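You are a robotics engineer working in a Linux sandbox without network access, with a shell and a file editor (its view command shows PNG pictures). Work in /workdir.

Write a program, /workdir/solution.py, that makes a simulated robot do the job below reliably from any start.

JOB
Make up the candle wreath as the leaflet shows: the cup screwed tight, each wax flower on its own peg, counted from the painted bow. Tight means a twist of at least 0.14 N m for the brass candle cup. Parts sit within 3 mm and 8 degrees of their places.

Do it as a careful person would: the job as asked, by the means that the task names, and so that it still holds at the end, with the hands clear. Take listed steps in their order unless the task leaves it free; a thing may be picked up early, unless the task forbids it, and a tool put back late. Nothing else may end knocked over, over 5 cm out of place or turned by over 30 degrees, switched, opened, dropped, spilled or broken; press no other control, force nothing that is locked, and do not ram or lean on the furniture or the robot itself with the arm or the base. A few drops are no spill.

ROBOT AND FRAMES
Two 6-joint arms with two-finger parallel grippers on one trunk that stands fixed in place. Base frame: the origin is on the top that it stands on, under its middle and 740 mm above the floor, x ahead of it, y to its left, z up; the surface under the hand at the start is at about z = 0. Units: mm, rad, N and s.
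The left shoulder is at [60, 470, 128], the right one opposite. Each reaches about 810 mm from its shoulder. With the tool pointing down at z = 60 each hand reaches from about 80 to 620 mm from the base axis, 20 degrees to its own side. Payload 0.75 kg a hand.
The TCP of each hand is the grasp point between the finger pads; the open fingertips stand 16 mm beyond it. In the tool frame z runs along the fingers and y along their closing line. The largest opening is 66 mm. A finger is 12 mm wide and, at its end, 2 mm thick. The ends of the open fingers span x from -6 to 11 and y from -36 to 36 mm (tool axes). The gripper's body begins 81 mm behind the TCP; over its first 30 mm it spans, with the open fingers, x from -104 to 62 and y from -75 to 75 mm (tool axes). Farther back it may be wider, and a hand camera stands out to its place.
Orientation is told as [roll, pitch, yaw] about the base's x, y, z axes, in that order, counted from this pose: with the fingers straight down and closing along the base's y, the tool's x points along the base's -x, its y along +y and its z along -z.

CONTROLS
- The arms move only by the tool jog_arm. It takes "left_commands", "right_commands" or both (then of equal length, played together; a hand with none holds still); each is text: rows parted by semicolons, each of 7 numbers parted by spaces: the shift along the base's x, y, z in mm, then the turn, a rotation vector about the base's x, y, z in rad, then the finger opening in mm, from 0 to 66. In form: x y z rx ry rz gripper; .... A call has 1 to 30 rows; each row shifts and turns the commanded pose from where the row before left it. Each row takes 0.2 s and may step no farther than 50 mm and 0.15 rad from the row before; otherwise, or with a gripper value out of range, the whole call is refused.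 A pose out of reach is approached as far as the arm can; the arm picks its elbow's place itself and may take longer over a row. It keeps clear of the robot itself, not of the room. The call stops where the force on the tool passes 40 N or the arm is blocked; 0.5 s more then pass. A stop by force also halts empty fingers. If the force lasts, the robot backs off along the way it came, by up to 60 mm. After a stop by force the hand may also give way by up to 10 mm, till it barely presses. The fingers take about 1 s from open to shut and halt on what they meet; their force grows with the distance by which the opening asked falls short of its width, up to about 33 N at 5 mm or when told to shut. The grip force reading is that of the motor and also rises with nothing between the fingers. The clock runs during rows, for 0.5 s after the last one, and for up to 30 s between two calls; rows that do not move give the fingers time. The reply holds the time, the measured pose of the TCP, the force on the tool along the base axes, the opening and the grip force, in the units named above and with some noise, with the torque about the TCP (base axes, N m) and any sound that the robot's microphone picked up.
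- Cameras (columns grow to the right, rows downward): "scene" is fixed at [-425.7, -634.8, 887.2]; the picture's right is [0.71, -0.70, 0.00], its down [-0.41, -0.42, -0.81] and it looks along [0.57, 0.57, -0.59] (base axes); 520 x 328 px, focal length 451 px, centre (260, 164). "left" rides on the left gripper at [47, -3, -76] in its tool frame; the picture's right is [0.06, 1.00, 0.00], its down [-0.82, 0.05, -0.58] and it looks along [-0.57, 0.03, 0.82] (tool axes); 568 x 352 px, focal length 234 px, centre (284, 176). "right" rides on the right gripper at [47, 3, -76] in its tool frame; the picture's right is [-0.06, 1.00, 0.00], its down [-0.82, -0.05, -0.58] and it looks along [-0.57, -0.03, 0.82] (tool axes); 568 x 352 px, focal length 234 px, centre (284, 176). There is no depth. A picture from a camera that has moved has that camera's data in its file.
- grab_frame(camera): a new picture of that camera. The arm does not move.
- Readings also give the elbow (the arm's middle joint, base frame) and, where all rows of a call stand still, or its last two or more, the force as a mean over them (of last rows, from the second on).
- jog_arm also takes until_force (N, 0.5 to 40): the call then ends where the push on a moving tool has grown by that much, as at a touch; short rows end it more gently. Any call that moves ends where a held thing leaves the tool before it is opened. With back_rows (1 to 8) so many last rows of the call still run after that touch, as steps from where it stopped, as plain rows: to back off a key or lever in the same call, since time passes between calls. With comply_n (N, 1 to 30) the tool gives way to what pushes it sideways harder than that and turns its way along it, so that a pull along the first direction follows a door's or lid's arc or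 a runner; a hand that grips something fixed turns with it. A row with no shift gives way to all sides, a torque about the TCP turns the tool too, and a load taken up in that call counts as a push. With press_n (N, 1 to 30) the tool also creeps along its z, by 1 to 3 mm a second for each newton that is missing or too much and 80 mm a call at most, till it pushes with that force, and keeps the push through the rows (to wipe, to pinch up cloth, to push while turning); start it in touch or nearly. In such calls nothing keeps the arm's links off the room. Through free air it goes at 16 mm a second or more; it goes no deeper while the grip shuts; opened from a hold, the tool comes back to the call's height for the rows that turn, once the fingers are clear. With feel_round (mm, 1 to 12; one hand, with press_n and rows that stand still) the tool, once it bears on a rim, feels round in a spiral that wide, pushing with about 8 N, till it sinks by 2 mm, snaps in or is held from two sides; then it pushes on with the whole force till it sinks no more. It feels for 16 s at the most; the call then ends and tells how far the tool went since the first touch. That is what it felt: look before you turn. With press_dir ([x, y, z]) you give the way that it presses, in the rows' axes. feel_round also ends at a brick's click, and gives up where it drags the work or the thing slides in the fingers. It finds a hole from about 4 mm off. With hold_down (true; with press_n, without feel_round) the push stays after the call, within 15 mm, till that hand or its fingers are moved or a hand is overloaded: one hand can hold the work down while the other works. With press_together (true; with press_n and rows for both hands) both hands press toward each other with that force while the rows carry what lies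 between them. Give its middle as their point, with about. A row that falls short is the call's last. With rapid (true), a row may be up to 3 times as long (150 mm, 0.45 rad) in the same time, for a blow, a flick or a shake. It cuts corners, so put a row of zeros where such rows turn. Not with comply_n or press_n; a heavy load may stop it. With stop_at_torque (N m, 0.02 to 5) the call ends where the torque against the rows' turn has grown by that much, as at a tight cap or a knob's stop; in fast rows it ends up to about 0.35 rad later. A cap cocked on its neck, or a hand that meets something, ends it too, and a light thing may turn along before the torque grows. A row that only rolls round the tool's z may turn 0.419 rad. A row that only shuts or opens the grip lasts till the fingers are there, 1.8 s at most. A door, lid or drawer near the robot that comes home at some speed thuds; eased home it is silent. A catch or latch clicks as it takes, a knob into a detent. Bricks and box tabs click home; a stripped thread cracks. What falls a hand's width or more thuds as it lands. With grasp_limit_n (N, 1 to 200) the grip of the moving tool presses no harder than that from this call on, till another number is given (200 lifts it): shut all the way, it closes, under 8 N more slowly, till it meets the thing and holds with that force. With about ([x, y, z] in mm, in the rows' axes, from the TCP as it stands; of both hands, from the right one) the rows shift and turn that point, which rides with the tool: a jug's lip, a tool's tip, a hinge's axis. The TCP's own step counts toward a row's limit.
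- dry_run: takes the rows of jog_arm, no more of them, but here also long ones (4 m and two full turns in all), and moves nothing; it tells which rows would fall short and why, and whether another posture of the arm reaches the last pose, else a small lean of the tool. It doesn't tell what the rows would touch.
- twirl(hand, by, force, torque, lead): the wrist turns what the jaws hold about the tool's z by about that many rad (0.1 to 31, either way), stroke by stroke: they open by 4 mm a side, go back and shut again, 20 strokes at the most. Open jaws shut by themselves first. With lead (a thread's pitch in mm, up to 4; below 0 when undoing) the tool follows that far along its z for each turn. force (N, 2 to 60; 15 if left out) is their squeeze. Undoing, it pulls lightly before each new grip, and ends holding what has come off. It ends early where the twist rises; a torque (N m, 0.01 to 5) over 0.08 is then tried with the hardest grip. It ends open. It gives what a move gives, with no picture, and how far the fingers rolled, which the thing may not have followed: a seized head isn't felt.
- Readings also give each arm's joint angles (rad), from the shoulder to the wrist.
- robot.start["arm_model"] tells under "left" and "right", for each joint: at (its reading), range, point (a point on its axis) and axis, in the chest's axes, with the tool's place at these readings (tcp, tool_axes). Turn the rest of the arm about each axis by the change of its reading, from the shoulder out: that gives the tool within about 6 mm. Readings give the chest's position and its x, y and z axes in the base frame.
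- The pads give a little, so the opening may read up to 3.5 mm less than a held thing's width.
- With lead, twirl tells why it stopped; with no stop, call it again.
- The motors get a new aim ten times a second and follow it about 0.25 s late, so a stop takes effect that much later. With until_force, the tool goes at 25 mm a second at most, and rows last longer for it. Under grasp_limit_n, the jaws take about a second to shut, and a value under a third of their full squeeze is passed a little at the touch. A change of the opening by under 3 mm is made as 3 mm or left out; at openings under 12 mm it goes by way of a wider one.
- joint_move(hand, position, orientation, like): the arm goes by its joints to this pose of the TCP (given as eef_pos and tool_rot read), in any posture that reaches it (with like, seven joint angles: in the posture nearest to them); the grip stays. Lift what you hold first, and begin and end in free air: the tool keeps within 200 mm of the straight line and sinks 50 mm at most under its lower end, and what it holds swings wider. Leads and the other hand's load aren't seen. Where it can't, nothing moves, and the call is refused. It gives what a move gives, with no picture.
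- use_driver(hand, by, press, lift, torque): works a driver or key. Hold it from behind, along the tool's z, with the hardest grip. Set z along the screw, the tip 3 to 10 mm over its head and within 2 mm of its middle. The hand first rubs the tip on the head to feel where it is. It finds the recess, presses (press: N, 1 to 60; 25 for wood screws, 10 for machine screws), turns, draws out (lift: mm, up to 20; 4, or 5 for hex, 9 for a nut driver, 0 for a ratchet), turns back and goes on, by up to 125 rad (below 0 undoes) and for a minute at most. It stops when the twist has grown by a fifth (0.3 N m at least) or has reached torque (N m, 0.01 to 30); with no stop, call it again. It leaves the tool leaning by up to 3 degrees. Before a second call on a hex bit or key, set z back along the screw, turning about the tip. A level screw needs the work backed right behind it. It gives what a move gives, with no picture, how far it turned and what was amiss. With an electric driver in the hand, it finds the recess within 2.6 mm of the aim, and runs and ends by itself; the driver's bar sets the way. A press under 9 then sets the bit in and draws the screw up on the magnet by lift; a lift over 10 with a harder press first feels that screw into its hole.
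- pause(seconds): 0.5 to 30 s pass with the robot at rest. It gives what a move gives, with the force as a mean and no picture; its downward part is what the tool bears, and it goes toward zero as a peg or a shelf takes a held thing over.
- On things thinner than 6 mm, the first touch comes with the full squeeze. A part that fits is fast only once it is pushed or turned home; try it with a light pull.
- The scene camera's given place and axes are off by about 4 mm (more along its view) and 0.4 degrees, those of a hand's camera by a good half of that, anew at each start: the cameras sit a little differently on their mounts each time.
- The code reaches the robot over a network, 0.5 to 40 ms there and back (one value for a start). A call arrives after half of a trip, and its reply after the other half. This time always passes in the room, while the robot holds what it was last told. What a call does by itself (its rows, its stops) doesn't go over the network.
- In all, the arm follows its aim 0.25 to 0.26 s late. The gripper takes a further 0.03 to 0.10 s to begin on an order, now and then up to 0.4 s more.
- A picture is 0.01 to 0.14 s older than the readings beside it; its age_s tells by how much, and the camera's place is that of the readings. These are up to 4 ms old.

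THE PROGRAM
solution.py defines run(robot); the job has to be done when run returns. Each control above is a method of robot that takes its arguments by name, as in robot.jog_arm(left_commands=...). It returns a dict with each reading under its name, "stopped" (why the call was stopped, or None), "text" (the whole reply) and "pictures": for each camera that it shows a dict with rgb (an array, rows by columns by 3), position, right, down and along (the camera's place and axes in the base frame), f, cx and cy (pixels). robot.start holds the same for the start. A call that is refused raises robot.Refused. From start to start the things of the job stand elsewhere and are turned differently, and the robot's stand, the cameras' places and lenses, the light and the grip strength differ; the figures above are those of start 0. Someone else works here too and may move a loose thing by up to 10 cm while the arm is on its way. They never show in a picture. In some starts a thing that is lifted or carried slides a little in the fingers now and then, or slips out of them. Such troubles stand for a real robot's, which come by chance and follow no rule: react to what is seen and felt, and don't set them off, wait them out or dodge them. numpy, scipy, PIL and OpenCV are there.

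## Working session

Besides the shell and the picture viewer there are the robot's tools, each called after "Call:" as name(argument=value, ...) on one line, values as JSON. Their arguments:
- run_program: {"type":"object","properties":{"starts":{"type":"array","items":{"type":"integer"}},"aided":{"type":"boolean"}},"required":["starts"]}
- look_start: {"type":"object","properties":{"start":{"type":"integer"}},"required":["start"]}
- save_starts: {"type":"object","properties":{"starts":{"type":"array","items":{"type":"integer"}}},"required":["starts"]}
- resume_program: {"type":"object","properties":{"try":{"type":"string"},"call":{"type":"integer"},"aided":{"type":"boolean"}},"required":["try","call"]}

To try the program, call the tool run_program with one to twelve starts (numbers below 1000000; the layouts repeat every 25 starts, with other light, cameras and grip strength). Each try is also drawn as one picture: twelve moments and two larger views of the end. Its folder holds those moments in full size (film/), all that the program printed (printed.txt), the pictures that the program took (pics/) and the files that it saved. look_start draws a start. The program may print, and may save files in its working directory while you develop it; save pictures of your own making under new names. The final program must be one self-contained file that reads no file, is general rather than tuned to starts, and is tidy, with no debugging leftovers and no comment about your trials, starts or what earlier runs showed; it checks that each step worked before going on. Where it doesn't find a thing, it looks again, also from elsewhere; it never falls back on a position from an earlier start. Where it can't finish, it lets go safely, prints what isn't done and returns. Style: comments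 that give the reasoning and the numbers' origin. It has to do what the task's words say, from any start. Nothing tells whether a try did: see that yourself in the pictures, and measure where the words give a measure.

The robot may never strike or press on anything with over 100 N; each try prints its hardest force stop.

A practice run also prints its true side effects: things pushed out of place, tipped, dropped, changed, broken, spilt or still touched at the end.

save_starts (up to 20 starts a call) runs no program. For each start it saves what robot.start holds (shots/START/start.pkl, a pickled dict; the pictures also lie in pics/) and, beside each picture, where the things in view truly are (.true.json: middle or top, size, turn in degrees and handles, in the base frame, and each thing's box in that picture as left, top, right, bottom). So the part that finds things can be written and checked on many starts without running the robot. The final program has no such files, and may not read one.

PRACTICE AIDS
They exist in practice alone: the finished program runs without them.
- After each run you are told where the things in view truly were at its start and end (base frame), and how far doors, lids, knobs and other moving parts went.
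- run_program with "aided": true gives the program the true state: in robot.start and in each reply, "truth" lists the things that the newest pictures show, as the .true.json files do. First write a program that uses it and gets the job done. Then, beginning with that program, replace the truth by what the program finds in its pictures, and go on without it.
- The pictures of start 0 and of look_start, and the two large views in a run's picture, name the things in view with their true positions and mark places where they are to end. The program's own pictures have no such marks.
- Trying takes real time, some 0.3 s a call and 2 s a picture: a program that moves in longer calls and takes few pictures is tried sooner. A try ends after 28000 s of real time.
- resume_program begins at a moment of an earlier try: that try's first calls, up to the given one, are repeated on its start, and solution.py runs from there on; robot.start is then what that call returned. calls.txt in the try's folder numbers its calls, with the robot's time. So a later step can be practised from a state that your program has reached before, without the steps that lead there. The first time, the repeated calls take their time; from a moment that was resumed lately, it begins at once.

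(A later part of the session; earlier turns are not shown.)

```bash
cd /workdir && ls && wc -l src/*.py exp*.py lib.py && cat src/a_geom.py src/b_things.py
```

```text
ba.py
ba0.pkl
ba2.py
base.py
col.py
dense.py
exp.py
exp_base.py
exp_full.py
exp_survey.py
fit.py
fr.py
leafchk.py
lib.py
lib0.py
mk.sh
mont.py
obs.pkl
old
pics
runs
shots
solution.py
src
start0
t1.py
t10.py
t11.py
t12.py
t13.py
t14.py
t15.py
t16.py
t17.py
t18.py
t19.py
t2.py
t20.py
t21.py
t22.py
t23.py
t3.py
t4.py
t5.py
t6.py
t7.py
t8.py
t9.py
truths.py
v
  122 src/a_geom.py
  111 src/b_things.py
   99 src/c_view.py
  207 src/d_find.py
  242 src/e_arm.py
   59 src/f_plan.py
  171 src/g_job.py
  140 src/h_work.py
   16 exp.py
   76 exp_base.py
   34 exp_full.py
   31 exp_survey.py
   48 lib.py
 1356 total
import itertools
from functools import cached_property

import cv2
import numpy as np
from scipy.spatial.transform import Rotation

HANDS = ("left", "right")
UP = np.array([0.0, 0.0, 1.0])
TOOL_DOWN = np.diag([-1.0, 1.0, -1.0])  # the tool's axes at roll = pitch = yaw = 0


# ------------------------------------------------------------------ geometry

def turn(vector):
    return Rotation.from_rotvec(vector).as_matrix()


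def turn_vector(matrix):
    return Rotation.from_matrix(matrix).as_rotvec()


def about(axis, angle):
    """Rotation about the x (0), y (1) or z (2) axis."""
    c, s = np.cos(angle), np.sin(angle)
    i, j = (axis + 1) % 3, (axis + 2) % 3
    m = np.eye(3)
    m[i, i], m[j, j], m[i, j], m[j, i] = c, c, -s, s
    return m


def frame(rotation, position):
    m = np.eye(4)
    m[:3, :3], m[:3, 3] = rotation, position
    return m


def shifted(pose, shift):
    return frame(pose[:3, :3], pose[:3, 3] + shift)


def inverse(pose):
    return frame(pose[:3, :3].T, -pose[:3, :3].T @ pose[:3, 3])


def carry(pose, points):
    return np.asarray(points, float) @ pose[:3, :3].T + pose[:3, 3]


def gap(pose, goal):
    """Shift and rotation vector, in the outer frame's axes, from pose to goal."""
    return np.r_[goal[:3, 3] - pose[:3, 3], turn_vector(goal[:3, :3] @ pose[:3, :3].T)]


def nudged(pose, step):
    return frame(turn(step[3:]) @ pose[:3, :3], pose[:3, 3] + step[:3])


def tool_pose(position, yaw, lean=0.0):
    """Fingers down, closing line level. The camera looks toward the heading `yaw`;
    a positive lean tips the fingers that way too, so the wrist stays behind."""
    return frame(about(2, yaw) @ about(1, -lean) @ TOOL_DOWN, position)


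def yaw_and_lean(pose):
    yaw = np.arctan2(-pose[0, 1], pose[1, 1])
    along = about(2, -yaw) @ pose[:3, 2]
    return yaw, np.arctan2(along[0], -along[2])


def wrap(angle):
    return (angle + np.pi) % (2 * np.pi) - np.pi


def circle(radius, z=0.0, count=24):
    a = np.linspace(0, 2 * np.pi, count, endpoint=False)
    return np.c_[radius * np.cos(a), radius * np.sin(a), np.full(count, z)]


def flat(vector):
    return float(np.hypot(vector[0], vector[1]))


class Linkage:
    """One arm in closed form: waist, shoulder, elbow and a roll-pitch-roll wrist."""

    def __init__(self, start, hand):
        model = start["arm_model"][hand]
        points = np.array(model["point"]) + start["chest position"]
        tcp = np.array(model["tcp"]) + start["chest position"]
        self.shoulder = points[1]
        self.upper = np.linalg.norm(points[3] - points[1])
        self.fore = np.linalg.norm(points[5] - points[3])
        self.hand = np.linalg.norm(tcp - points[5])
        # Entry 2 of the model is a joint that this arm lacks. The pitch joints' zeros
        # differ from those used here; the roll joints' ranges are symmetric.
        used = [0, 1, 3, 4, 5, 6]
        here = self.joints(frame(np.array(model["tool_axes"]).T, tcp))
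        zero = (here - np.array(model["at"])[used]) * [0, 1, 1, 0, 1, 0]
        self.low, self.high = np.array(model["range"])[used].T + zero

    def stretch(self, pose):
        """Distance from the shoulder to the wrist."""
        return np.linalg.norm(pose[:3, 3] - self.hand * pose[:3, 2] - self.shoulder)

    def joints(self, pose):
        x, y, z = pose[:3, 3] - self.hand * pose[:3, 2] - self.shoulder
        waist, out = np.arctan2(y, x), np.hypot(x, y)
        far = min(np.hypot(out, z), self.upper + self.fore - 1e-3)
        at_shoulder = np.arccos(np.clip((far**2 + self.upper**2 - self.fore**2) / (2 * far * self.upper), -1, 1))
        at_elbow = np.arccos(np.clip((self.upper**2 + self.fore**2 - far**2) / (2 * self.upper * self.fore), -1, 1))
        shoulder, elbow = np.arctan2(out, z) - at_shoulder, np.pi / 2 - at_elbow
        forearm = about(2, waist) @ about(1, shoulder + elbow)
        m = forearm.T @ np.c_[pose[:3, 2], pose[:3, 1], -pose[:3, 0]]
        return np.array([waist, shoulder, elbow, np.arctan2(m[1, 0], -m[2, 0]),
                         np.arccos(np.clip(m[0, 0], -1, 1)), np.arctan2(m[0, 1], m[0, 2])])

    def pose(self, q):
        forearm = about(2, q[0]) @ about(1, q[1] + q[2])
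        wrist = self.shoulder + about(2, q[0]) @ about(1, q[1]) @ UP * self.upper + forearm[:, 0] * self.fore
        m = forearm @ about(0, q[3]) @ about(1, q[4]) @ about(0, q[5])
        return frame(np.c_[-m[:, 2], m[:, 1], m[:, 0]], wrist + m[:, 0] * self.hand)


# ------------------------------------------------------------------ the kit

class Kind:
    """A kind of part, as a body of revolution. `profile` lists (radius, height) from the foot up,
    `grip` is the TCP's height over the foot, and `colour` is (red, yellow) as View counts them."""

    def __init__(self, name, profile, grip, colour):
        self.name, self.profile, self.grip, self.colour = name, profile, grip, np.array(colour)
        self.radius, self.height = np.max(profile, axis=0)
        self.outline = np.concatenate([circle(radius, z) for radius, z in profile])
        self.opening, self.release = min(66.0, 2 * self.radius + 20), min(66.0, 2 * self.radius + 11)
        self.face = self.height * (0.6 if len(profile) == 4 else 1.0)  # the height of what shows from above


ROSE = Kind("rose", [(16.3, 0), (19.4, 25), (17.6, 30), (7, 39.5)], 20.0, (0.76, -0.42))
PEONY = Kind("peony", [(16.1, 0), (19.2, 14), (18, 20), (5.5, 31.5)], 20.0, (0.02, -0.79))
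SUCCULENT = Kind("succulent", [(15.4, 0), (17.5, 12), (17, 15), (4.5, 29.5)], 20.0, (-0.56, 0.13))
DAISY = Kind("daisy", [(16.7, 0), (19.5, 13), (18.9, 16), (6, 20.5)], 20.0, (0.26, 0.24))
BLOSSOM = Kind("blossom", [(13.7, 0), (17.6, 10), (17.4, 20), (6, 23.5)], 20.0, (-0.59, -0.61))
CUP = Kind("cup", [(10, 0), (23, 10), (23, 26)], 27.0, (0.10, 0.42))
RING = Kind("drip ring", [(29, 0), (29, 12)], 19.5, (-0.18, -0.32))
CANDLE = Kind("candle", [(19, 0), (19, 78)], 50.0, (-0.14, -0.17))
RING_BORE = 21.0
FLOWERS = (ROSE, PEONY, SUCCULENT, DAISY, BLOSSOM)
KINDS = FLOWERS + (CUP, RING, CANDLE)

# The board's frame has its origin on its top at the stud, and x toward the bow.
BOARD_TOP, BOARD_RADIUS, PEG_HEIGHT = 20.0, 104.0, 9.0
PEG_ANGLES = np.radians(38.0 + 35.5 * np.arange(9))
PEGS = np.c_[77.1 * np.cos(PEG_ANGLES), 77.1 * np.sin(PEG_ANGLES), np.zeros(9)]


def level_pose(x, y, yaw, z=0.0):
    return frame(about(2, yaw), [x, y, z])


def place_of(pose):
    return np.r_[pose[:2, 3], np.arctan2(pose[1, 0], pose[0, 0])]


class Seat:
    """Where a part's foot belongs in the board's frame. It meets its peg or bore `entry` mm higher."""

    def __init__(self, name, kind, place, entry):
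        self.name, self.kind, self.place, self.entry = name, kind, np.array(place, float), entry


# The leaflet's flowers, counter-clockwise from the bow as seen from above.
PEG_SEATS = [Seat(f"{kind.name} on peg {k + 1}", kind, PEGS[k], PEG_HEIGHT) for k, kind in enumerate(
    (ROSE, SUCCULENT, PEONY, DAISY, SUCCULENT, ROSE, BLOSSOM, SUCCULENT, PEONY))]
CUP_SEAT = Seat("cup on the stud", CUP, (0, 0, 4.0), 5.0)  # on the thread's start, 3.5 turns from home
RING_SEAT = Seat("drip ring on the cup", RING, (0, 0, 26.5), 0.0)
CANDLE_SEAT = Seat("candle in the cup", CANDLE, (0, 0, 15.0), 23.5)
SEATS = [CUP_SEAT, *PEG_SEATS, RING_SEAT, CANDLE_SEAT]

# The leaflet's frame has its origin in the middle of its front edge, and x toward its back.
LEAFLET_HALF, LEAFLET_DEPTH, LEAFLET_TOP, LEAFLET_SLANT = 210.0, 193.0, 265.0, np.radians(30.0)


class Part:
    """A loose part. Its credit grows with each picture that shows it, and falls with each that should."""

    def __init__(self, kind, foot, credit=1.0):
        self.kind, self.foot, self.credit = kind, np.array(foot, float), credit


class Room:
    """What is known to stand on the table, and how near the arm comes to it."""

    # The robot's own pedestals as upright cylinders (x, y, radius, top), and its camera pole.
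    PEDESTALS = [(0, 0, 45, 60), (60, 470, 110, 45), (60, 470, 75, 200), (60, -470, 110, 45), (60, -470, 75, 200)]
    POLE = np.array([-175.0, 0.0, 575.0])

    def __init__(self):
        self.board = self.leaflet = None
        self.loose, self.fitted = [], []

    def foot(self, seat):
        return carry(self.board, seat.place)

    def posts(self, without=None):
        """Everything round, as upright cylinders."""
        parts = [part for part in self.loose if part is not without]
        posts = list(self.PEDESTALS)
        if self.board is not None:
            parts += [Part(seat.kind, self.foot(seat)) for seat in self.fitted if seat is not without]
            posts.append((*self.board[:2, 3], BOARD_RADIUS, BOARD_TOP - 8))
            posts += [(*self.foot(seat)[:2], 4, BOARD_TOP + PEG_HEIGHT)
                      for seat in PEG_SEATS if seat is not without]
        return np.array(posts + [(*part.foot[:2], part.kind.radius, part.foot[2] + part.kind.height) for part in parts])

    @property
    def wall(self):
        """A wall may stand on the left, beyond the parts and the left pedestal."""
        return max([575.0] + [part.foot[1] + 150 for part in self.loose])

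    def clearance(self, points, posts):
        """The least distance from these points to anything."""
        aside = np.hypot(points[:, :1] - posts[:, 0], points[:, 1:2] - posts[:, 1]) - posts[:, 2]
        least = np.maximum(aside, points[:, 2:] - posts[:, 3]).min()
        along = np.clip(points @ self.POLE / (self.POLE @ self.POLE), 0, 1)
        pole = np.linalg.norm(points - np.outer(along, self.POLE), axis=1).min() - 35
        least = min(least, pole, self.wall - points[:, 1].max())
        if self.leaflet is not None:
            x, y, z = carry(inverse(self.leaflet), points).T
            face = z * np.sin(LEAFLET_SLANT) - x * np.cos(LEAFLET_SLANT)
            outside = np.max([face, x - LEAFLET_DEPTH, np.abs(y) - LEAFLET_HALF, z - LEAFLET_TOP], axis=0)
            least = min(least, outside.min() - 5)
        return least
```

```bash
cd /workdir && cat src/c_view.py src/d_find.py
```

```text
# ------------------------------------------------------------------ pictures

def camera_pose(picture):
    axes = Rotation.from_matrix(np.c_[picture["right"], picture["down"], picture["along"]]).as_matrix()
    return frame(axes, picture["position"])


def blur(image, sigma):
    return cv2.GaussianBlur(np.asarray(image, np.float32), (0, 0), sigma)


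class View:
    """A picture, where it was taken from, and its colours.

    Colours are log ratios less those of the table's wood in the same picture:
    red = ln(R/G), yellow = ln(G/B), light = ln(brightness). That cancels exposure
    and colour cast, and shadows change only `light`."""

    def __init__(self, picture, pose):
        self.pose = pose
        self.focal = picture["f"]
        self.middle = np.array([picture["cx"], picture["cy"]]) - 0.5  # pixel centres at whole numbers
        rgb = blur(picture["rgb"], 0.6) + 8  # 8 keeps the grain of dark pixels in bounds
        red, yellow = np.log(rgb[..., 0] / rgb[..., 1]), np.log(rgb[..., 1] / rgb[..., 2])
        light = np.log(rgb.mean(2))
        wood = (red > 0.05) & (red < 0.45) & (yellow > 0.25) & (yellow < 0.65) & (light > 4.3)
        if wood.sum() < 500:
            wood[:] = True
        self.red, self.yellow, self.light = (c - np.median(c[wood]) for c in (red, yellow, light))
        self.free = np.ones(light.shape, np.uint8)  # 0 where the hand or its load is in the way

    def project(self, points):
        local = (np.asarray(points, float) - self.pose[:3, 3]) @ self.pose[:3, :3]
        return self.middle + self.focal * local[..., :2] / np.maximum(local[..., 2:], 1.0)

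    def on_plane(self, pixels, z):
        """Where the rays through these pixels meet the level plane at height z."""
        pixels = np.asarray(pixels, float)
        rays = np.concatenate([(pixels - self.middle) / self.focal, np.ones_like(pixels[..., :1])], -1)
        rays = rays @ self.pose[:3, :3].T
        return self.pose[:3, 3] + rays * (z - self.pose[2, 3]) / np.minimum(rays[..., 2:], -1e-3)

    def scale(self, points):
        """Pixels for each mm at these points."""
        return self.focal / np.maximum((points - self.pose[:3, 3]) @ self.pose[:3, 2], 1.0)

    def sample(self, image, points):
        """The image at a table of points in space; 0 outside the picture."""
        at = np.clip(self.project(points), -9, 9999).astype(np.float32)
        return cv2.remap(np.asarray(image, np.float32), at[..., 0], at[..., 1], cv2.INTER_LINEAR)

    def shape(self, points, margin=0):
        """Mask of the convex outline of the points, widened by `margin` pixels."""
        mask = np.zeros_like(self.free)
        at = np.clip(self.project(points), -20000, 20000).astype(np.float32)
        cv2.fillConvexPoly(mask, np.round(cv2.convexHull(at) * 16).astype(np.int32), 1, shift=4)
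        return cv2.dilate(mask, np.ones((2 * margin + 1,) * 2, np.uint8)) > 0

    def hide_fingers(self, tool, opening, margin=2):
        for side in (-1, 1):
            self.free[self.shape(carry(tool, finger_points(opening, side)), margin)] = 0

    def slant(self, point):
        """How far from straight down the camera sees this point, in rad."""
        return np.arctan2(flat(point - self.pose[:3, 3]), self.pose[2, 3] - point[2])

    def coloured(self, kind):
        """The pixels nearer to this kind's colour than to wood, to grey or to any other kind's."""
        if kind in (RING, CANDLE):  # both are pale, and differ from wood much as grey things do
            return (0.6 * self.red + 0.8 * self.yellow < 0.45 * kind.colour @ [0.6, 0.8]) & (self.light > -0.45) & (
                np.hypot(self.red + 0.15, self.yellow + 0.25) < 0.25)
        return self.nearest == KINDS.index(kind)

    @cached_property
    def nearest(self):
        colours = [kind.colour for kind in FLOWERS + (CUP,)] + [(0, 0), (-0.2, -0.4)]
        return np.argmin([(self.red - red) ** 2 + (self.yellow - yellow) ** 2 for red, yellow in colours], axis=0)

    @cached_property
    def edges(self):
        """Strength of the edges in brightness and colour, levelled off so that faint ones count too."""
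        squares = sum(cv2.Sobel(blur(c, 0.6), cv2.CV_32F, dx, 1 - dx) ** 2
                      for c in (self.light, self.red, self.yellow) for dx in (0, 1))
        return np.log1p(np.sqrt(squares) / 0.3)

    def wood(self):
        return np.hypot(self.red, self.yellow) < 0.17

    def green(self):
        return -self.red + 0.4 * self.yellow > 0.25

    def white(self):
        return (self.yellow < -0.14) & (self.yellow > -0.55) & (self.red > -0.36) & (self.red < 0.05) & (self.light > -0.4)

    def dark(self):
        """The robot's near-black plastic and the painted bow."""
        return (self.light < -0.5) & (self.red > -0.4) & (self.red < 0.1) & (self.yellow > -0.7) & (self.yellow < -0.1)


# ------------------------------------------------------------------ finding things

def best_fit(view, model, guess, span, step):
    """Searches (x, y, yaw) within `span` of `guess` for the place where a model fits best.
    The model lists (points, evidence); evidence is an image that is positive where such a
    point may lie. The search starts at `step` (mm, rad) and refines. Returns place and score."""
    step, span = np.array([step[0], step[0], step[1]]), np.array(span, float)
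    best = (np.array(guess, float), -np.inf)
    for _ in range(4):
        x, y, yaws = (c + s * np.arange(-round(h / s), round(h / s) + 1) for c, h, s in zip(best[0], span, step))
        shifts = np.array([(a, b, 0) for a in x for b in y])
        for yaw in yaws:
            for some in np.array_split(shifts, len(shifts) // 2000 + 1):
                score = sum(view.sample(evidence, some[:, None] + points @ about(2, yaw).T).mean(1)
                            for points, evidence in model)
                if score.max() > best[1]:
                    best = (np.r_[some[score.argmax(), :2], yaw], float(score.max()))
        span, step = step * (span > 0), step / 2
    return best


def leaflet_point(across, up):
    """A point of the leaflet's face, `up` mm along its slant."""
    return up * np.sin(LEAFLET_SLANT), across, up * np.cos(LEAFLET_SLANT)


def find_leaflet(view, guess, span):
    """Its white lower margin and ends, with bare table before and beside them."""
    margin = [leaflet_point(y, up) for y in np.linspace(-205, 205, 24) for up in (4, 12)]
    ends = [leaflet_point(y, up) for y in (-205, 205) for up in np.linspace(10, 150, 8)]
    before = [(x, y, 0) for y in np.linspace(-230, 230, 24) for x in (-4, -14)]
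    beside = [(x, y, 0) for y in (-226, -216, 216, 226) for x in (-4, 2, 8)]
    paper = (2.0 * view.white() - 1) * view.free * ~view.dark()
    table = (2.0 * view.wood() - 1) * view.free * ~view.dark()
    model = [(np.array(margin), 0.4 * paper), (np.array(ends), 0.1 * paper),
             (np.array(before), 0.3 * table), (np.array(beside), 0.2 * table)]
    place, score = best_fit(view, model, guess, span, (8.0, 0.05))
    return level_pose(*place), score


def find_board(view, room, guess, span):
    """The garland's ring on plain wood, with the dark bow, the bare pegs and the parts fitted so far.
    Returns (x, y, yaw), how well it agrees (1 at best), and how much of it is in view."""
    free = np.float32(view.free * ~leaflet_shape(view, room))
    wood, green, white = view.wood(), view.green(), view.white()
    ring = np.concatenate([circle(r, 0, 30) @ about(2, r) for r in (71, 77.5, 84)])
    bow = np.array([(r * np.cos(a), r * np.sin(a), 0) for r in (76, 82, 88) for a in (-0.16, -0.08, 0, 0.08, 0.16)])
    bare = np.concatenate([circle(r, 0, 20) for r in (50, 102)])
    marks = [(bow, 0.3, view.dark())]
    for seat in PEG_SEATS + [CUP_SEAT]:
        if seat in room.fitted:
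            ring = ring[np.linalg.norm(ring - seat.place, axis=1) > 24]
            marks.append((circle(seat.kind.radius - 3, seat.kind.face, 12) + seat.place, 0.15, view.coloured(seat.kind)))
        elif seat is not CUP_SEAT:
            marks.append((circle(2.5, PEG_MIDDLE, 6) + seat.place, 0.05, white))
    if len(ring):
        marks.append((ring, len(ring) / 90, 1.4 * green - 0.4 * wood))
    model = [(points + UP * BOARD_TOP, np.float32(weight * evidence * free)) for points, weight, evidence in marks]
    place, score = best_fit(view, model + [(bare + UP * BOARD_TOP, -free * green)], guess, span, (8.0, 0.1))
    seen = [view.sample(free, carry(level_pose(*place, BOARD_TOP), points)[None]).mean() for points, _, _ in marks]
    weights = [weight for _, weight, _ in marks]
    return place, score / max(np.dot(weights, seen), 0.2), np.average(seen, weights=weights)


def leaflet_shape(view, room):
    if room.leaflet is None:
        return np.zeros(view.free.shape, bool)
    corners = [leaflet_point(y, up) for y in (-LEAFLET_HALF, LEAFLET_HALF) for up in (0, LEAFLET_TOP / np.cos(LEAFLET_SLANT))]
    corners += [(LEAFLET_DEPTH, y, 0) for y in (-LEAFLET_HALF, LEAFLET_HALF)]
    return view.shape(carry(room.leaflet, corners), 2)


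def match_part(view, kind, foot, span=6.0):
    """Slides a part's outline over the mask of its colour. Returns its foot there,
    how well it agrees (1 at best), and how much of it is in view."""
    inside = body = view.shape(kind.outline + foot)
    around = view.shape(kind.outline * [1.35, 1.35, 1] + foot, 1) & ~body
    if kind in (RING, CANDLE):  # only their tops are reliably pale
        inside = view.shape(circle(kind.radius, kind.height) + foot)
    if kind is RING:
        hole = view.shape(circle(RING_BORE, kind.height) + foot)
        inside, around = inside & ~hole, around | hole & view.shape(circle(RING_BORE) + foot)
    if inside.sum() < 12 or around.sum() < 12:
        return foot, 0.0, 0.0
    evidence = (2 * np.float32(view.coloured(kind)) - 1) * view.free
    model = [(view.on_plane(np.argwhere(mask)[::mask.sum() // 700 + 1, ::-1], foot[2] + kind.face) - foot * [1, 1, 0], image)
             for mask, image in ((inside, evidence), (around, -evidence))]
    place, _ = best_fit(view, model, (*foot[:2], 0), (span, span, 0), (span / 2, 1))
    agreed, seen = np.array([[view.sample(i, (points + place)[None]).mean() for i in (image, view.free)] for points, image in model]).T
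    whole = np.all(np.abs(view.project(kind.outline + foot) - view.middle) < view.middle + 2, axis=1).mean()
    return np.r_[place[:2], foot[2]], np.mean(agreed / np.maximum(seen, 0.1)), seen[0] * whole


def find_parts(view, kind, z=0.0):
    """The feet of the parts of this kind that clearly stand at height z in this view."""
    _, _, stats, middles = cv2.connectedComponentsWithStats(np.uint8(view.coloured(kind)) * view.free)
    feet = []
    for area, middle in zip(stats[1:, cv2.CC_STAT_AREA], view.on_plane(middles[1:], z + kind.face)):
        if plain_sight(view, middle) and 0.2 < area / (np.pi * (kind.radius * view.scale(middle)) ** 2) < 4:
            foot = match_part(view, kind, np.r_[middle[:2], z], 16.0)[0]
            foot, agreement, share = match_part(view, kind, foot)
            # Wall, floor and marble are pale too, but don't have wood all round.
            if share > 0.6 and agreement > (0.8 if kind in (RING, CANDLE) else 0.6):
                feet.append(foot)
    return feet


def plain_sight(view, point):
    """Near and steep enough for a part to show its shape: 20 pixels across, within 50 degrees."""
    return view.scale(point) > 0.5 and view.slant(point) < 0.87


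def find_posts(view, mask, points, sizes, gate):
    """Which of these pegs or studs show within `gate` mm, as blobs of a size in mm^2. Returns numbers and pixels."""
    count, labels, stats, middles = cv2.connectedComponentsWithStats(np.uint8(mask), connectivity=4)
    cut = np.r_[0, labels[view.free == 0], labels[[0, -1]].ravel(), labels[:, [0, -1]].ravel()]
    whole = np.setdiff1d(np.arange(count), cut)
    numbers, pixels = [], []
    for k, (at, scale) in enumerate(zip(view.project(points), view.scale(points))):
        size = stats[whole, cv2.CC_STAT_AREA] / scale**2
        miss = np.where((size > sizes[0]) & (size < sizes[1]), np.linalg.norm(middles[whole] - at, axis=1) / scale, np.inf)
        if miss.min(initial=np.inf) < gate:
            numbers.append(k)
            pixels.append(middles[whole[miss.argmin()]])
    return np.array(numbers, int), np.array(pixels).reshape(-1, 2)


PEG_MIDDLE = 4.3  # the height of the middle of a chamfered peg's outline
PEG_MIDDLES = PEGS + UP * PEG_MIDDLE


def find_pegs(view, board, gate):
    return find_posts(view, view.white(), carry(board, PEG_MIDDLES), (35, 170), gate)  # a peg shows 50 to 110 mm^2


def find_seat(view, board, seat):
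    """The seat's place, measured on the peg, stud or cup itself; None if that doesn't show."""
    place = carry(board, seat.place)
    if seat in (RING_SEAT, CANDLE_SEAT):
        foot, agreement = measure_part(view, CUP, board[:3, 3] + UP * 0.5)
        return np.r_[foot[:2], place[2]] if agreement > 0.0 else None
    mask, sizes = (~view.wood(), (12, 90)) if seat is CUP_SEAT else (view.white(), (35, 170))
    _, pixels = find_posts(view, mask, np.array([[*place[:2], BOARD_TOP + PEG_MIDDLE]]), sizes, 12)
    return np.r_[view.on_plane(pixels[0], BOARD_TOP + PEG_MIDDLE)[:2], place[2]] if len(pixels) else None


def measure_part(view, kind, foot):
    """The foot of a part that is known to a few mm, from a close view, and the agreement."""
    foot = match_part(view, kind, foot, 8.0)[0]
    return match_part(view, kind, foot, 2.0)[:2]


class Calibration:
    """Kalman filter for what makes the readings untrue (six joint zeros and the camera's seat,
    for each arm) together with the board's place, against which they are measured."""

    # Spreads before the first look: the zeros add up to the stated 2 to 6 degrees at the hand.
    ARM = np.r_[np.radians([1.2, 0.6, 0.6, 2.5, 1.7, 2.5]), [2.0, 2.0, 2.7], np.radians([0.25] * 3)]
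    BOARD = np.array([40.0, 40.0, 0.3])
    JITTER = np.array([0.25] * 3 + [0.002] * 3)  # what the model leaves unexplained in one picture's pose
    NOISE = 0.3  # pixels

    def __init__(self):
        self.state = np.zeros(27)
        self.spread = np.diag(np.r_[self.ARM, self.ARM, self.BOARD] ** 2)

    def forget_board(self, place):
        self.state[24:] = place
        self.spread[24:], self.spread[:, 24:] = 0, 0
        self.spread[24:, 24:] = np.diag(self.BOARD**2)

    def linearised(self, arm, view, numbers, x):
        """Where these pegs would show under the state and jitter x, and how that changes with x."""
        def predict(x):
            view.pose = nudged(arm.camera(view.joints, x), x[27:])
            return view.project(carry(level_pose(*x[24:27], BOARD_TOP), PEG_MIDDLES[numbers])).ravel()

        here = predict(x)
        slope = np.array([(predict(x + step) - here) / 1e-4 for step in np.eye(33) * 1e-4]).T
        view.pose = arm.camera(view.joints, self.state)
        noise = (slope[:, 27:] * self.JITTER**2) @ slope[:, 27:].T + self.NOISE**2 * np.eye(len(here))
        return here, slope[:, :27], noise

    def information(self, arm, view, numbers):
        """What a picture of these pegs would add to the inverse of the spread."""
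        _, slope, noise = self.linearised(arm, view, numbers, np.r_[self.state, np.zeros(6)])
        return slope.T @ np.linalg.solve(noise, slope)

    def learn(self, arm, view, numbers, pixels):
        """Takes in the pegs of one picture, unless too few of them agree with what is known."""
        while len(numbers) >= 5:
            state = self.state
            for _ in range(4):
                here, slope, noise = self.linearised(arm, view, numbers, np.r_[state, np.zeros(6)])
                news = pixels.ravel() - here + slope @ (state - self.state)
                weight = np.linalg.inv(slope @ self.spread @ slope.T + noise)
                gain = self.spread @ slope.T @ weight
                state = self.state + gain @ news
            odd = (np.abs(weight @ news) / np.sqrt(np.diag(weight))).reshape(-1, 2).max(1)  # in spreads
            if odd.max() < 3.5 and news @ weight @ news < 80:  # chance gives about 2 for each peg
                self.state, self.spread = state, self.spread - gain @ slope @ self.spread
                view.pose = arm.camera(view.joints, self.state)
                return True
            numbers, pixels = (np.delete(a, odd.argmax(), axis=0) for a in (numbers, pixels))
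        return False
```

```bash
cd /workdir && cat src/e_arm.py src/f_plan.py
```

```text
# ------------------------------------------------------------------ the arms

def finger_points(opening, side):
    """One finger in the tool's frame: a pyramid that widens from its tip."""
    return np.array([(2 + across * (5 + 0.32 * up), side * (opening / 2 + outer * (3 + 0.42 * up)), 16 - up)
                     for up in (0, 5, 10, 15, 20, 26, 32, 40, 50, 62, 75) for across in (-1, 0, 1) for outer in (0, 1)])


# The gripper's body with its camera, and the wrist behind it.
BODY = np.array([(x, side * y, z) for z in (-81, -130) for side in (-1, 1)
                 for x, y in ((-104, 0), (-104, 35), (-75, 55), (-45, 75), (0, 75), (45, 75), (62, 25), (62, 0))]
                + list(circle(45, -220, 8)))


def hand_points(opening):
    return np.r_[finger_points(opening, 1), finger_points(opening, -1), BODY]


OPEN_HAND = hand_points(66.0)


class Setback(Exception):
    """A step didn't work. The job then makes the hand safe, looks again and tries anew."""


class Load:
    """A part in the fingers: where its foot is in the tool's frame, and the lean at which it is upright."""

    def __init__(self, kind, planned, lean, face, view):
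        self.kind, self.planned, self.lean, self.view = kind, planned, lean, view
        axes = tool_pose([0, 0, 0], 0, lean)[:3, :3].T
        self.foot = face - axes[:, 2] * kind.face
        self.outline = carry(frame(axes, self.foot), kind.outline)

    def tool_pose(self, foot, yaw):
        pose = tool_pose(foot, yaw, self.lean)
        return shifted(pose, -pose[:3, :3] @ self.foot)


class Arm:
    """Moves one arm to true poses, allowing for its joints' zeros and friction."""

    # How far each joint trails its command while it turns, in rad (half the dead band at a reversal).
    TRAIL = np.array([0.003, 0.009, 0.006, 0.0012, 0.0028, 0.0025])
    REACH = 592.0  # from shoulder to wrist; the straight arm has 606

    def __init__(self, robot, hand, calibration):
        self.robot, self.hand, self.calibration = robot, hand, calibration
        self.side = 1 if hand == "left" else -1
        self.slots = slice(0, 12) if hand == "left" else slice(12, 24)
        self.link = Linkage(robot.start, hand)
        self.trail = np.zeros(6)
        self.opening = 66.0
        self.load = None
        self.parked = False
        self.take(robot.start)
        self.aim = self.reading[:3, :3]  # the commanded orientation
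        self.picture = robot.start["pictures"][hand]
        self.mount = inverse(self.reading) @ camera_pose(self.picture)

    def take(self, reply):
        self.reply = reply
        rotation = Rotation.from_euler("xyz", reply[self.hand + "_tool_rot"]).as_matrix() @ TOOL_DOWN
        self.reading = frame(rotation, reply[self.hand + "_eef_pos"])
        self.joints = self.link.joints(self.reading)
        self.width = reply[self.hand + "_width"]

    @property
    def zeros(self):
        return self.calibration.state[self.slots][:6]

    @property
    def pose(self):
        return self.link.pose(self.joints + self.zeros)

    @property
    def shape(self):
        hand = hand_points(max(self.width, self.opening))
        return np.r_[hand, self.load.outline] if self.load else hand

    def holds(self, kind):
        """The pads give up to 3.5 mm, and a flower's petals make it a little uneven."""
        return self.opening == 0 and abs(self.width + 1.5 - 2 * kind.radius) < 5

    def lens(self, state):
        """The camera's pose in the tool's frame under a state of the calibration."""
        return nudged(self.mount, state[self.slots][6:])

    def camera(self, joints, state):
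        return self.link.pose(joints + state[self.slots][:6]) @ self.lens(state)

    def lookout(self, pose, target, rise, row):
        """The pose `rise` mm higher, shifted so that the target shows in this row of the picture's middle."""
        camera = shifted(pose, UP * rise) @ self.lens(self.calibration.state)
        ray = camera[:3, :3] @ [0, (row - self.picture["cy"]) / self.picture["f"], 1]
        return shifted(pose, UP * rise + target - camera[:3, 3] - ray * (target[2] - camera[2, 3]) / ray[2])

    # Paths are straight in (heading, radius, height, yaw less heading, lean) about the shoulder.
    # They then swing round the pedestal and keep the wrist's roll within its range.

    def heading(self, point):
        return np.arctan2(point[1] - self.link.shoulder[1], point[0] - self.link.shoulder[0])

    def polar(self, pose):
        yaw, lean = yaw_and_lean(pose)
        heading = self.heading(pose[:3, 3])
        return np.array([heading, flat(pose[:3, 3] - self.link.shoulder), pose[2, 3], wrap(yaw - heading), lean])

    def within_reach(self, pose, reach=REACH):
        out = about(2, self.heading(pose[:3, 3]))[:, 0]
        for _ in range(4):
            pose = shifted(pose, -out * max(0.0, self.link.stretch(pose) - reach))
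        return pose

    def pose_at(self, polar):
        heading, radius, z, yaw, lean = polar
        place = self.link.shoulder * [1, 1, 0] + about(2, heading)[:, 0] * radius + UP * z
        for share in (1, 0.8, 0.6, 0.4, 0.2, 0):  # less lean where the wrist's pitch would end
            pose = self.within_reach(tool_pose(place, heading + yaw, lean * share))
            if self.link.joints(pose)[4] - self.zeros[4] < self.link.high[4] - 0.05:
                break
        return pose

    def path(self, corners, step=38.0):
        poses = []
        for start, end in zip(corners, corners[1:]):
            heading, radius, z, yaw, lean = end - start
            length = np.linalg.norm([heading * max(start[1], end[1]), radius, z])
            count = int(np.ceil(max(length / step, np.hypot(abs(yaw) + abs(heading), lean) / 0.13) - 0.01))
            poses += [self.pose_at(start + (end - start) * (k + 1) / count) for k in range(count)]
        return poses

    def strain(self, pose):
        """0 for an easy posture; 1 at the edge of what the arm does well."""
        q = self.link.joints(pose)
        return max(0.0, (self.link.stretch(pose) - 555) / 32, (0.6 - q[4]) / 0.3, (q[4] - 1.9) / 0.22,
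                   (abs(q[5]) - 2.5) / 0.35, (q[2] - 1.0) / 0.25, (-0.6 - q[1]) / 0.4)

    def points(self, pose, shape):
        """The hand's shape at this pose, with the elbow's corner, which stands out behind the upper arm."""
        q = self.link.joints(pose)
        elbow = self.link.shoulder + about(2, q[0]) @ about(1, q[1] - 0.2) @ UP * 300
        return np.r_[carry(pose, shape), [elbow + [0, 50, 0]]]

    def anchor(self):
        """Rows only ever add to a command that isn't told. A joint move sets it to a known pose."""
        self.aim, self.trail = self.reading[:3, :3], np.zeros(6)
        self.take(self.robot.joint_move(
            hand=self.hand, position=self.reading[:3, 3].tolist(), like=list(self.reply[self.hand + "_joint angles"]),
            orientation=Rotation.from_matrix(self.aim @ TOOL_DOWN).as_euler("xyz").tolist()))

    def jog(self, rows, **options):
        """Plays rows of shifts and turns. A stop is a setback."""
        counts = [int(max(np.linalg.norm(row[:3]) / 49.5, np.linalg.norm(row[3:]) / 0.148)) + 1 for row in rows]
        rows = [row / count for row, count in zip(rows, counts) for _ in range(count)]
        for first in range(0, len(rows), 30):
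            text = "; ".join(" ".join(f"{v:.5f}" for v in (*row, self.opening)) for row in rows[first:first + 30])
            self.take(self.robot.jog_arm(**{self.hand + "_commands": text}, **options))
            for row in rows[first:first + 30]:
                self.aim = turn(row[3:]) @ self.aim
            if self.reply["stopped"]:
                self.trail, self.aim = np.zeros(6), self.reading[:3, :3]  # a stop puts the command where the arm is
                raise Setback(self.reply["stopped"])

    def drive(self, path, **options):
        """Goes through joint readings. Rows are relative to the command, which leads each joint by its trail.
        Returns what the joints still owe beyond that."""
        joints, trail, rows = self.joints, self.trail, []
        command = self.link.pose(joints + trail)
        for goal in path:
            turning = np.abs(goal - joints) > 0.0005
            trail = np.where(turning, np.sign(goal - joints) * self.TRAIL, trail)
            joints = np.where(turning, goal, joints)
            rows.append(gap(command, self.link.pose(joints + trail)))
            command = self.link.pose(joints + trail)
        self.jog(rows, **options)
        self.trail = np.clip(joints + trail - self.joints, -self.TRAIL, self.TRAIL)
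        return joints + trail - self.joints - self.trail

    def follow(self, poses):
        """Goes through true poses and comes to rest."""
        self.drive([self.link.joints(pose) - self.zeros for pose in poses + poses[-1:]] or [self.joints])

    def move(self, *goals, step=20.0):
        self.follow(self.path([self.polar(pose) for pose in (self.pose,) + goals], step))

    def fine_step(self, joints, shift, point, level=False):
        """Joint readings that shift a point of the tool a little. The heavy joints stick and jump,
        so the wrist's light ones do the sideways part, and the shoulder only the height."""
        q = joints + self.zeros
        used = [3 if abs(np.sin(q[4])) > 0.5 else 0, 4] + ([] if level else [1])
        here = carry(self.link.pose(q), point)
        lever = np.array([(carry(self.link.pose(q + np.eye(6)[j] * 1e-4), point) - here) / 1e-4 for j in used]).T
        joints = joints.copy()
        joints[used] += np.linalg.solve(lever[:len(used)], shift[:len(used)])
        return joints

    def hover(self, goal, point, height):
        """The pose from which fine steps straight down by `height` end at the goal."""
        joints = self.link.joints(goal) - self.zeros
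        for _ in range(8):
            joints = self.fine_step(joints, UP * height / 8, point)
        return self.link.pose(joints + self.zeros)

    def settle(self, goal, point=(0, 0, 0), tolerance=0.5, height=1.5):
        """Corrects until a point of the tool is that near its goal, sideways and in height."""
        for _ in range(12):
            miss = carry(goal, point) - carry(self.pose, point)
            if flat(miss) > 4 or abs(miss[2]) > 12 or np.linalg.norm(gap(self.pose, goal)[3:]) > 0.035:
                self.move(goal)
            elif flat(miss) > tolerance or abs(miss[2]) > height:
                self.drive([self.fine_step(self.joints, miss, point, level=abs(miss[2]) < height)])
            else:
                return
        if flat(miss) > 3 * tolerance or abs(miss[2]) > 3 * height:
            raise Setback("the arm doesn't come to rest where it should")

    def lower(self, goal, point, entry, push):
        """Lowers a point of the tool until it bears, then takes the push off again. The arm gives about
        0.75 N for each mm it is held back, so `push` mm of that tell a touch. Returns the height over the goal."""
        owed, held_back = np.zeros(6), 0.0
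        miss = carry(goal, point) - carry(self.pose, point)
        for _ in range(30):
            free = -miss[2] > entry + 1 and held_back < 4  # once in touch, a correction would drag the work
            owed += self.drive([self.fine_step(self.joints, np.r_[miss[:2] * free, -3.0], point)])
            before, miss = miss, carry(goal, point) - carry(self.pose, point)
            held_back += 3.0 - (miss[2] - before[2])
            if held_back > push or miss[2] > 8:
                break
        self.jog([gap(self.link.pose(self.joints + owed), self.link.pose(self.joints))])
        return -miss[2]

    def roll(self, angle, step=0.148, **options):
        """Turns the last joint alone, clockwise as the tool sees it."""
        count = int(np.ceil(abs(angle) / step))
        self.jog([np.r_[0, 0, 0, self.aim[:, 2] * angle / count]] * count, **options)

    def grip(self, opening):
        self.opening = opening
        self.jog([np.zeros(6)])


# ------------------------------------------------------------------ planning

CRUISE = 92.0  # fingertips and load pass over the candle, the tallest loose thing, wherever it stands
LEANS = (0.0, 0.15, -0.15, 0.3, -0.3, 0.45, -0.45)
LOOK_RISE = 50.0  # from this far above a place the fingertips and load still clear a rose, the tallest flower
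STROKE = 2.6  # the wrist rolls from this far back to this far forward
HOPELESS = 20.0  # a cost from which on a plan isn't tried


def route(room, arm, goal):
    """Poses that take the hand's shape to the goal: up, across and down, drawn in or raised if need be."""
    start, end = arm.polar(arm.pose), arm.polar(goal)
    posts, shape = room.posts(), arm.shape
    floor = max(CRUISE - (shape @ pose[2, :3]).min() for pose in (arm.pose, goal))
    best = None
    for rise, inner, outer in ((0, 0, 900), (0, 300, 900), (0, 0, 480), (50, 300, 420), (100, 330, 360), (160, 360, 360)):
        corners = [start]
        for corner, order in ((start, 1), (end, -1)):
            raised = np.r_[corner[:2], max(corner[2], floor), corner[3:]]
            drawn = np.r_[corner[0], np.clip(corner[1], inner, outer), raised[2] + rise, corner[3:]]
            corners += [raised, drawn][::order]
        between = arm.path(corners[1:])
        room_left = min([min(room.clearance(arm.points(pose, shape), posts), (1.3 - arm.strain(pose)) * 100)
                         for pose in between], default=np.inf)
        if best is None or room_left > best[0] + 3:
            best = room_left, corners + [end]
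        if room_left > 10:
            break
    return arm.path(best[1])


def stance(room, arm, foot, kind, lean, thing):
    """The yaw at which this arm best takes up or sets down a part at `foot`, which is that of
    `thing`, a loose part or a seat. Returns its cost and the yaw."""
    shape, posts = hand_points(kind.opening if isinstance(thing, Part) else kind.release), room.posts(thing)
    posts = posts[np.hypot(*(posts[:, :2] - foot[:2]).T) - posts[:, 2] < 260]
    yaws = sorted(np.linspace(-2.7, 2.7, 55), key=abs)
    if thing is CUP_SEAT:  # upright, and wound back for the first stroke
        yaws = [STROKE] if lean == 0 else []
    best = (np.inf, 0.0)
    for yaw in yaws:
        pose = tool_pose(foot + UP * kind.grip, arm.heading(foot) + yaw, lean)
        strain = max(arm.strain(pose), arm.strain(arm.lookout(pose, foot, LOOK_RISE, 45)) - 0.2)
        cost = 0.2 * abs(yaw) + 8 * lean**2 + 3 * strain**2
        if strain < 1 and cost < best[0]:
            room_left = room.clearance(arm.points(pose, shape), posts)
            best = min(best, (cost + max(0.0, 8 - room_left) ** 2 / 4, arm.heading(foot) + yaw))
    return best


def free_spot(room, kind, users):
    """The bare place on the table that suits these (arm, lean) best."""
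    posts = room.posts()
    spots = [np.array([x, y, 0.0]) for x in range(100, 520, 25) for y in range(-350, 375, 25)]
    spots = [spot for spot in spots if room.clearance(spot[None] - UP * 60, posts) > kind.radius + 35]
    spots.sort(key=lambda spot: sum((flat(spot - arm.link.shoulder) - 400) ** 2 for arm, _ in users))
    return min(spots[:24:2], key=lambda spot: sum(stance(room, arm, spot, kind, lean, Part(kind, spot))[0] for arm, lean in users))
```

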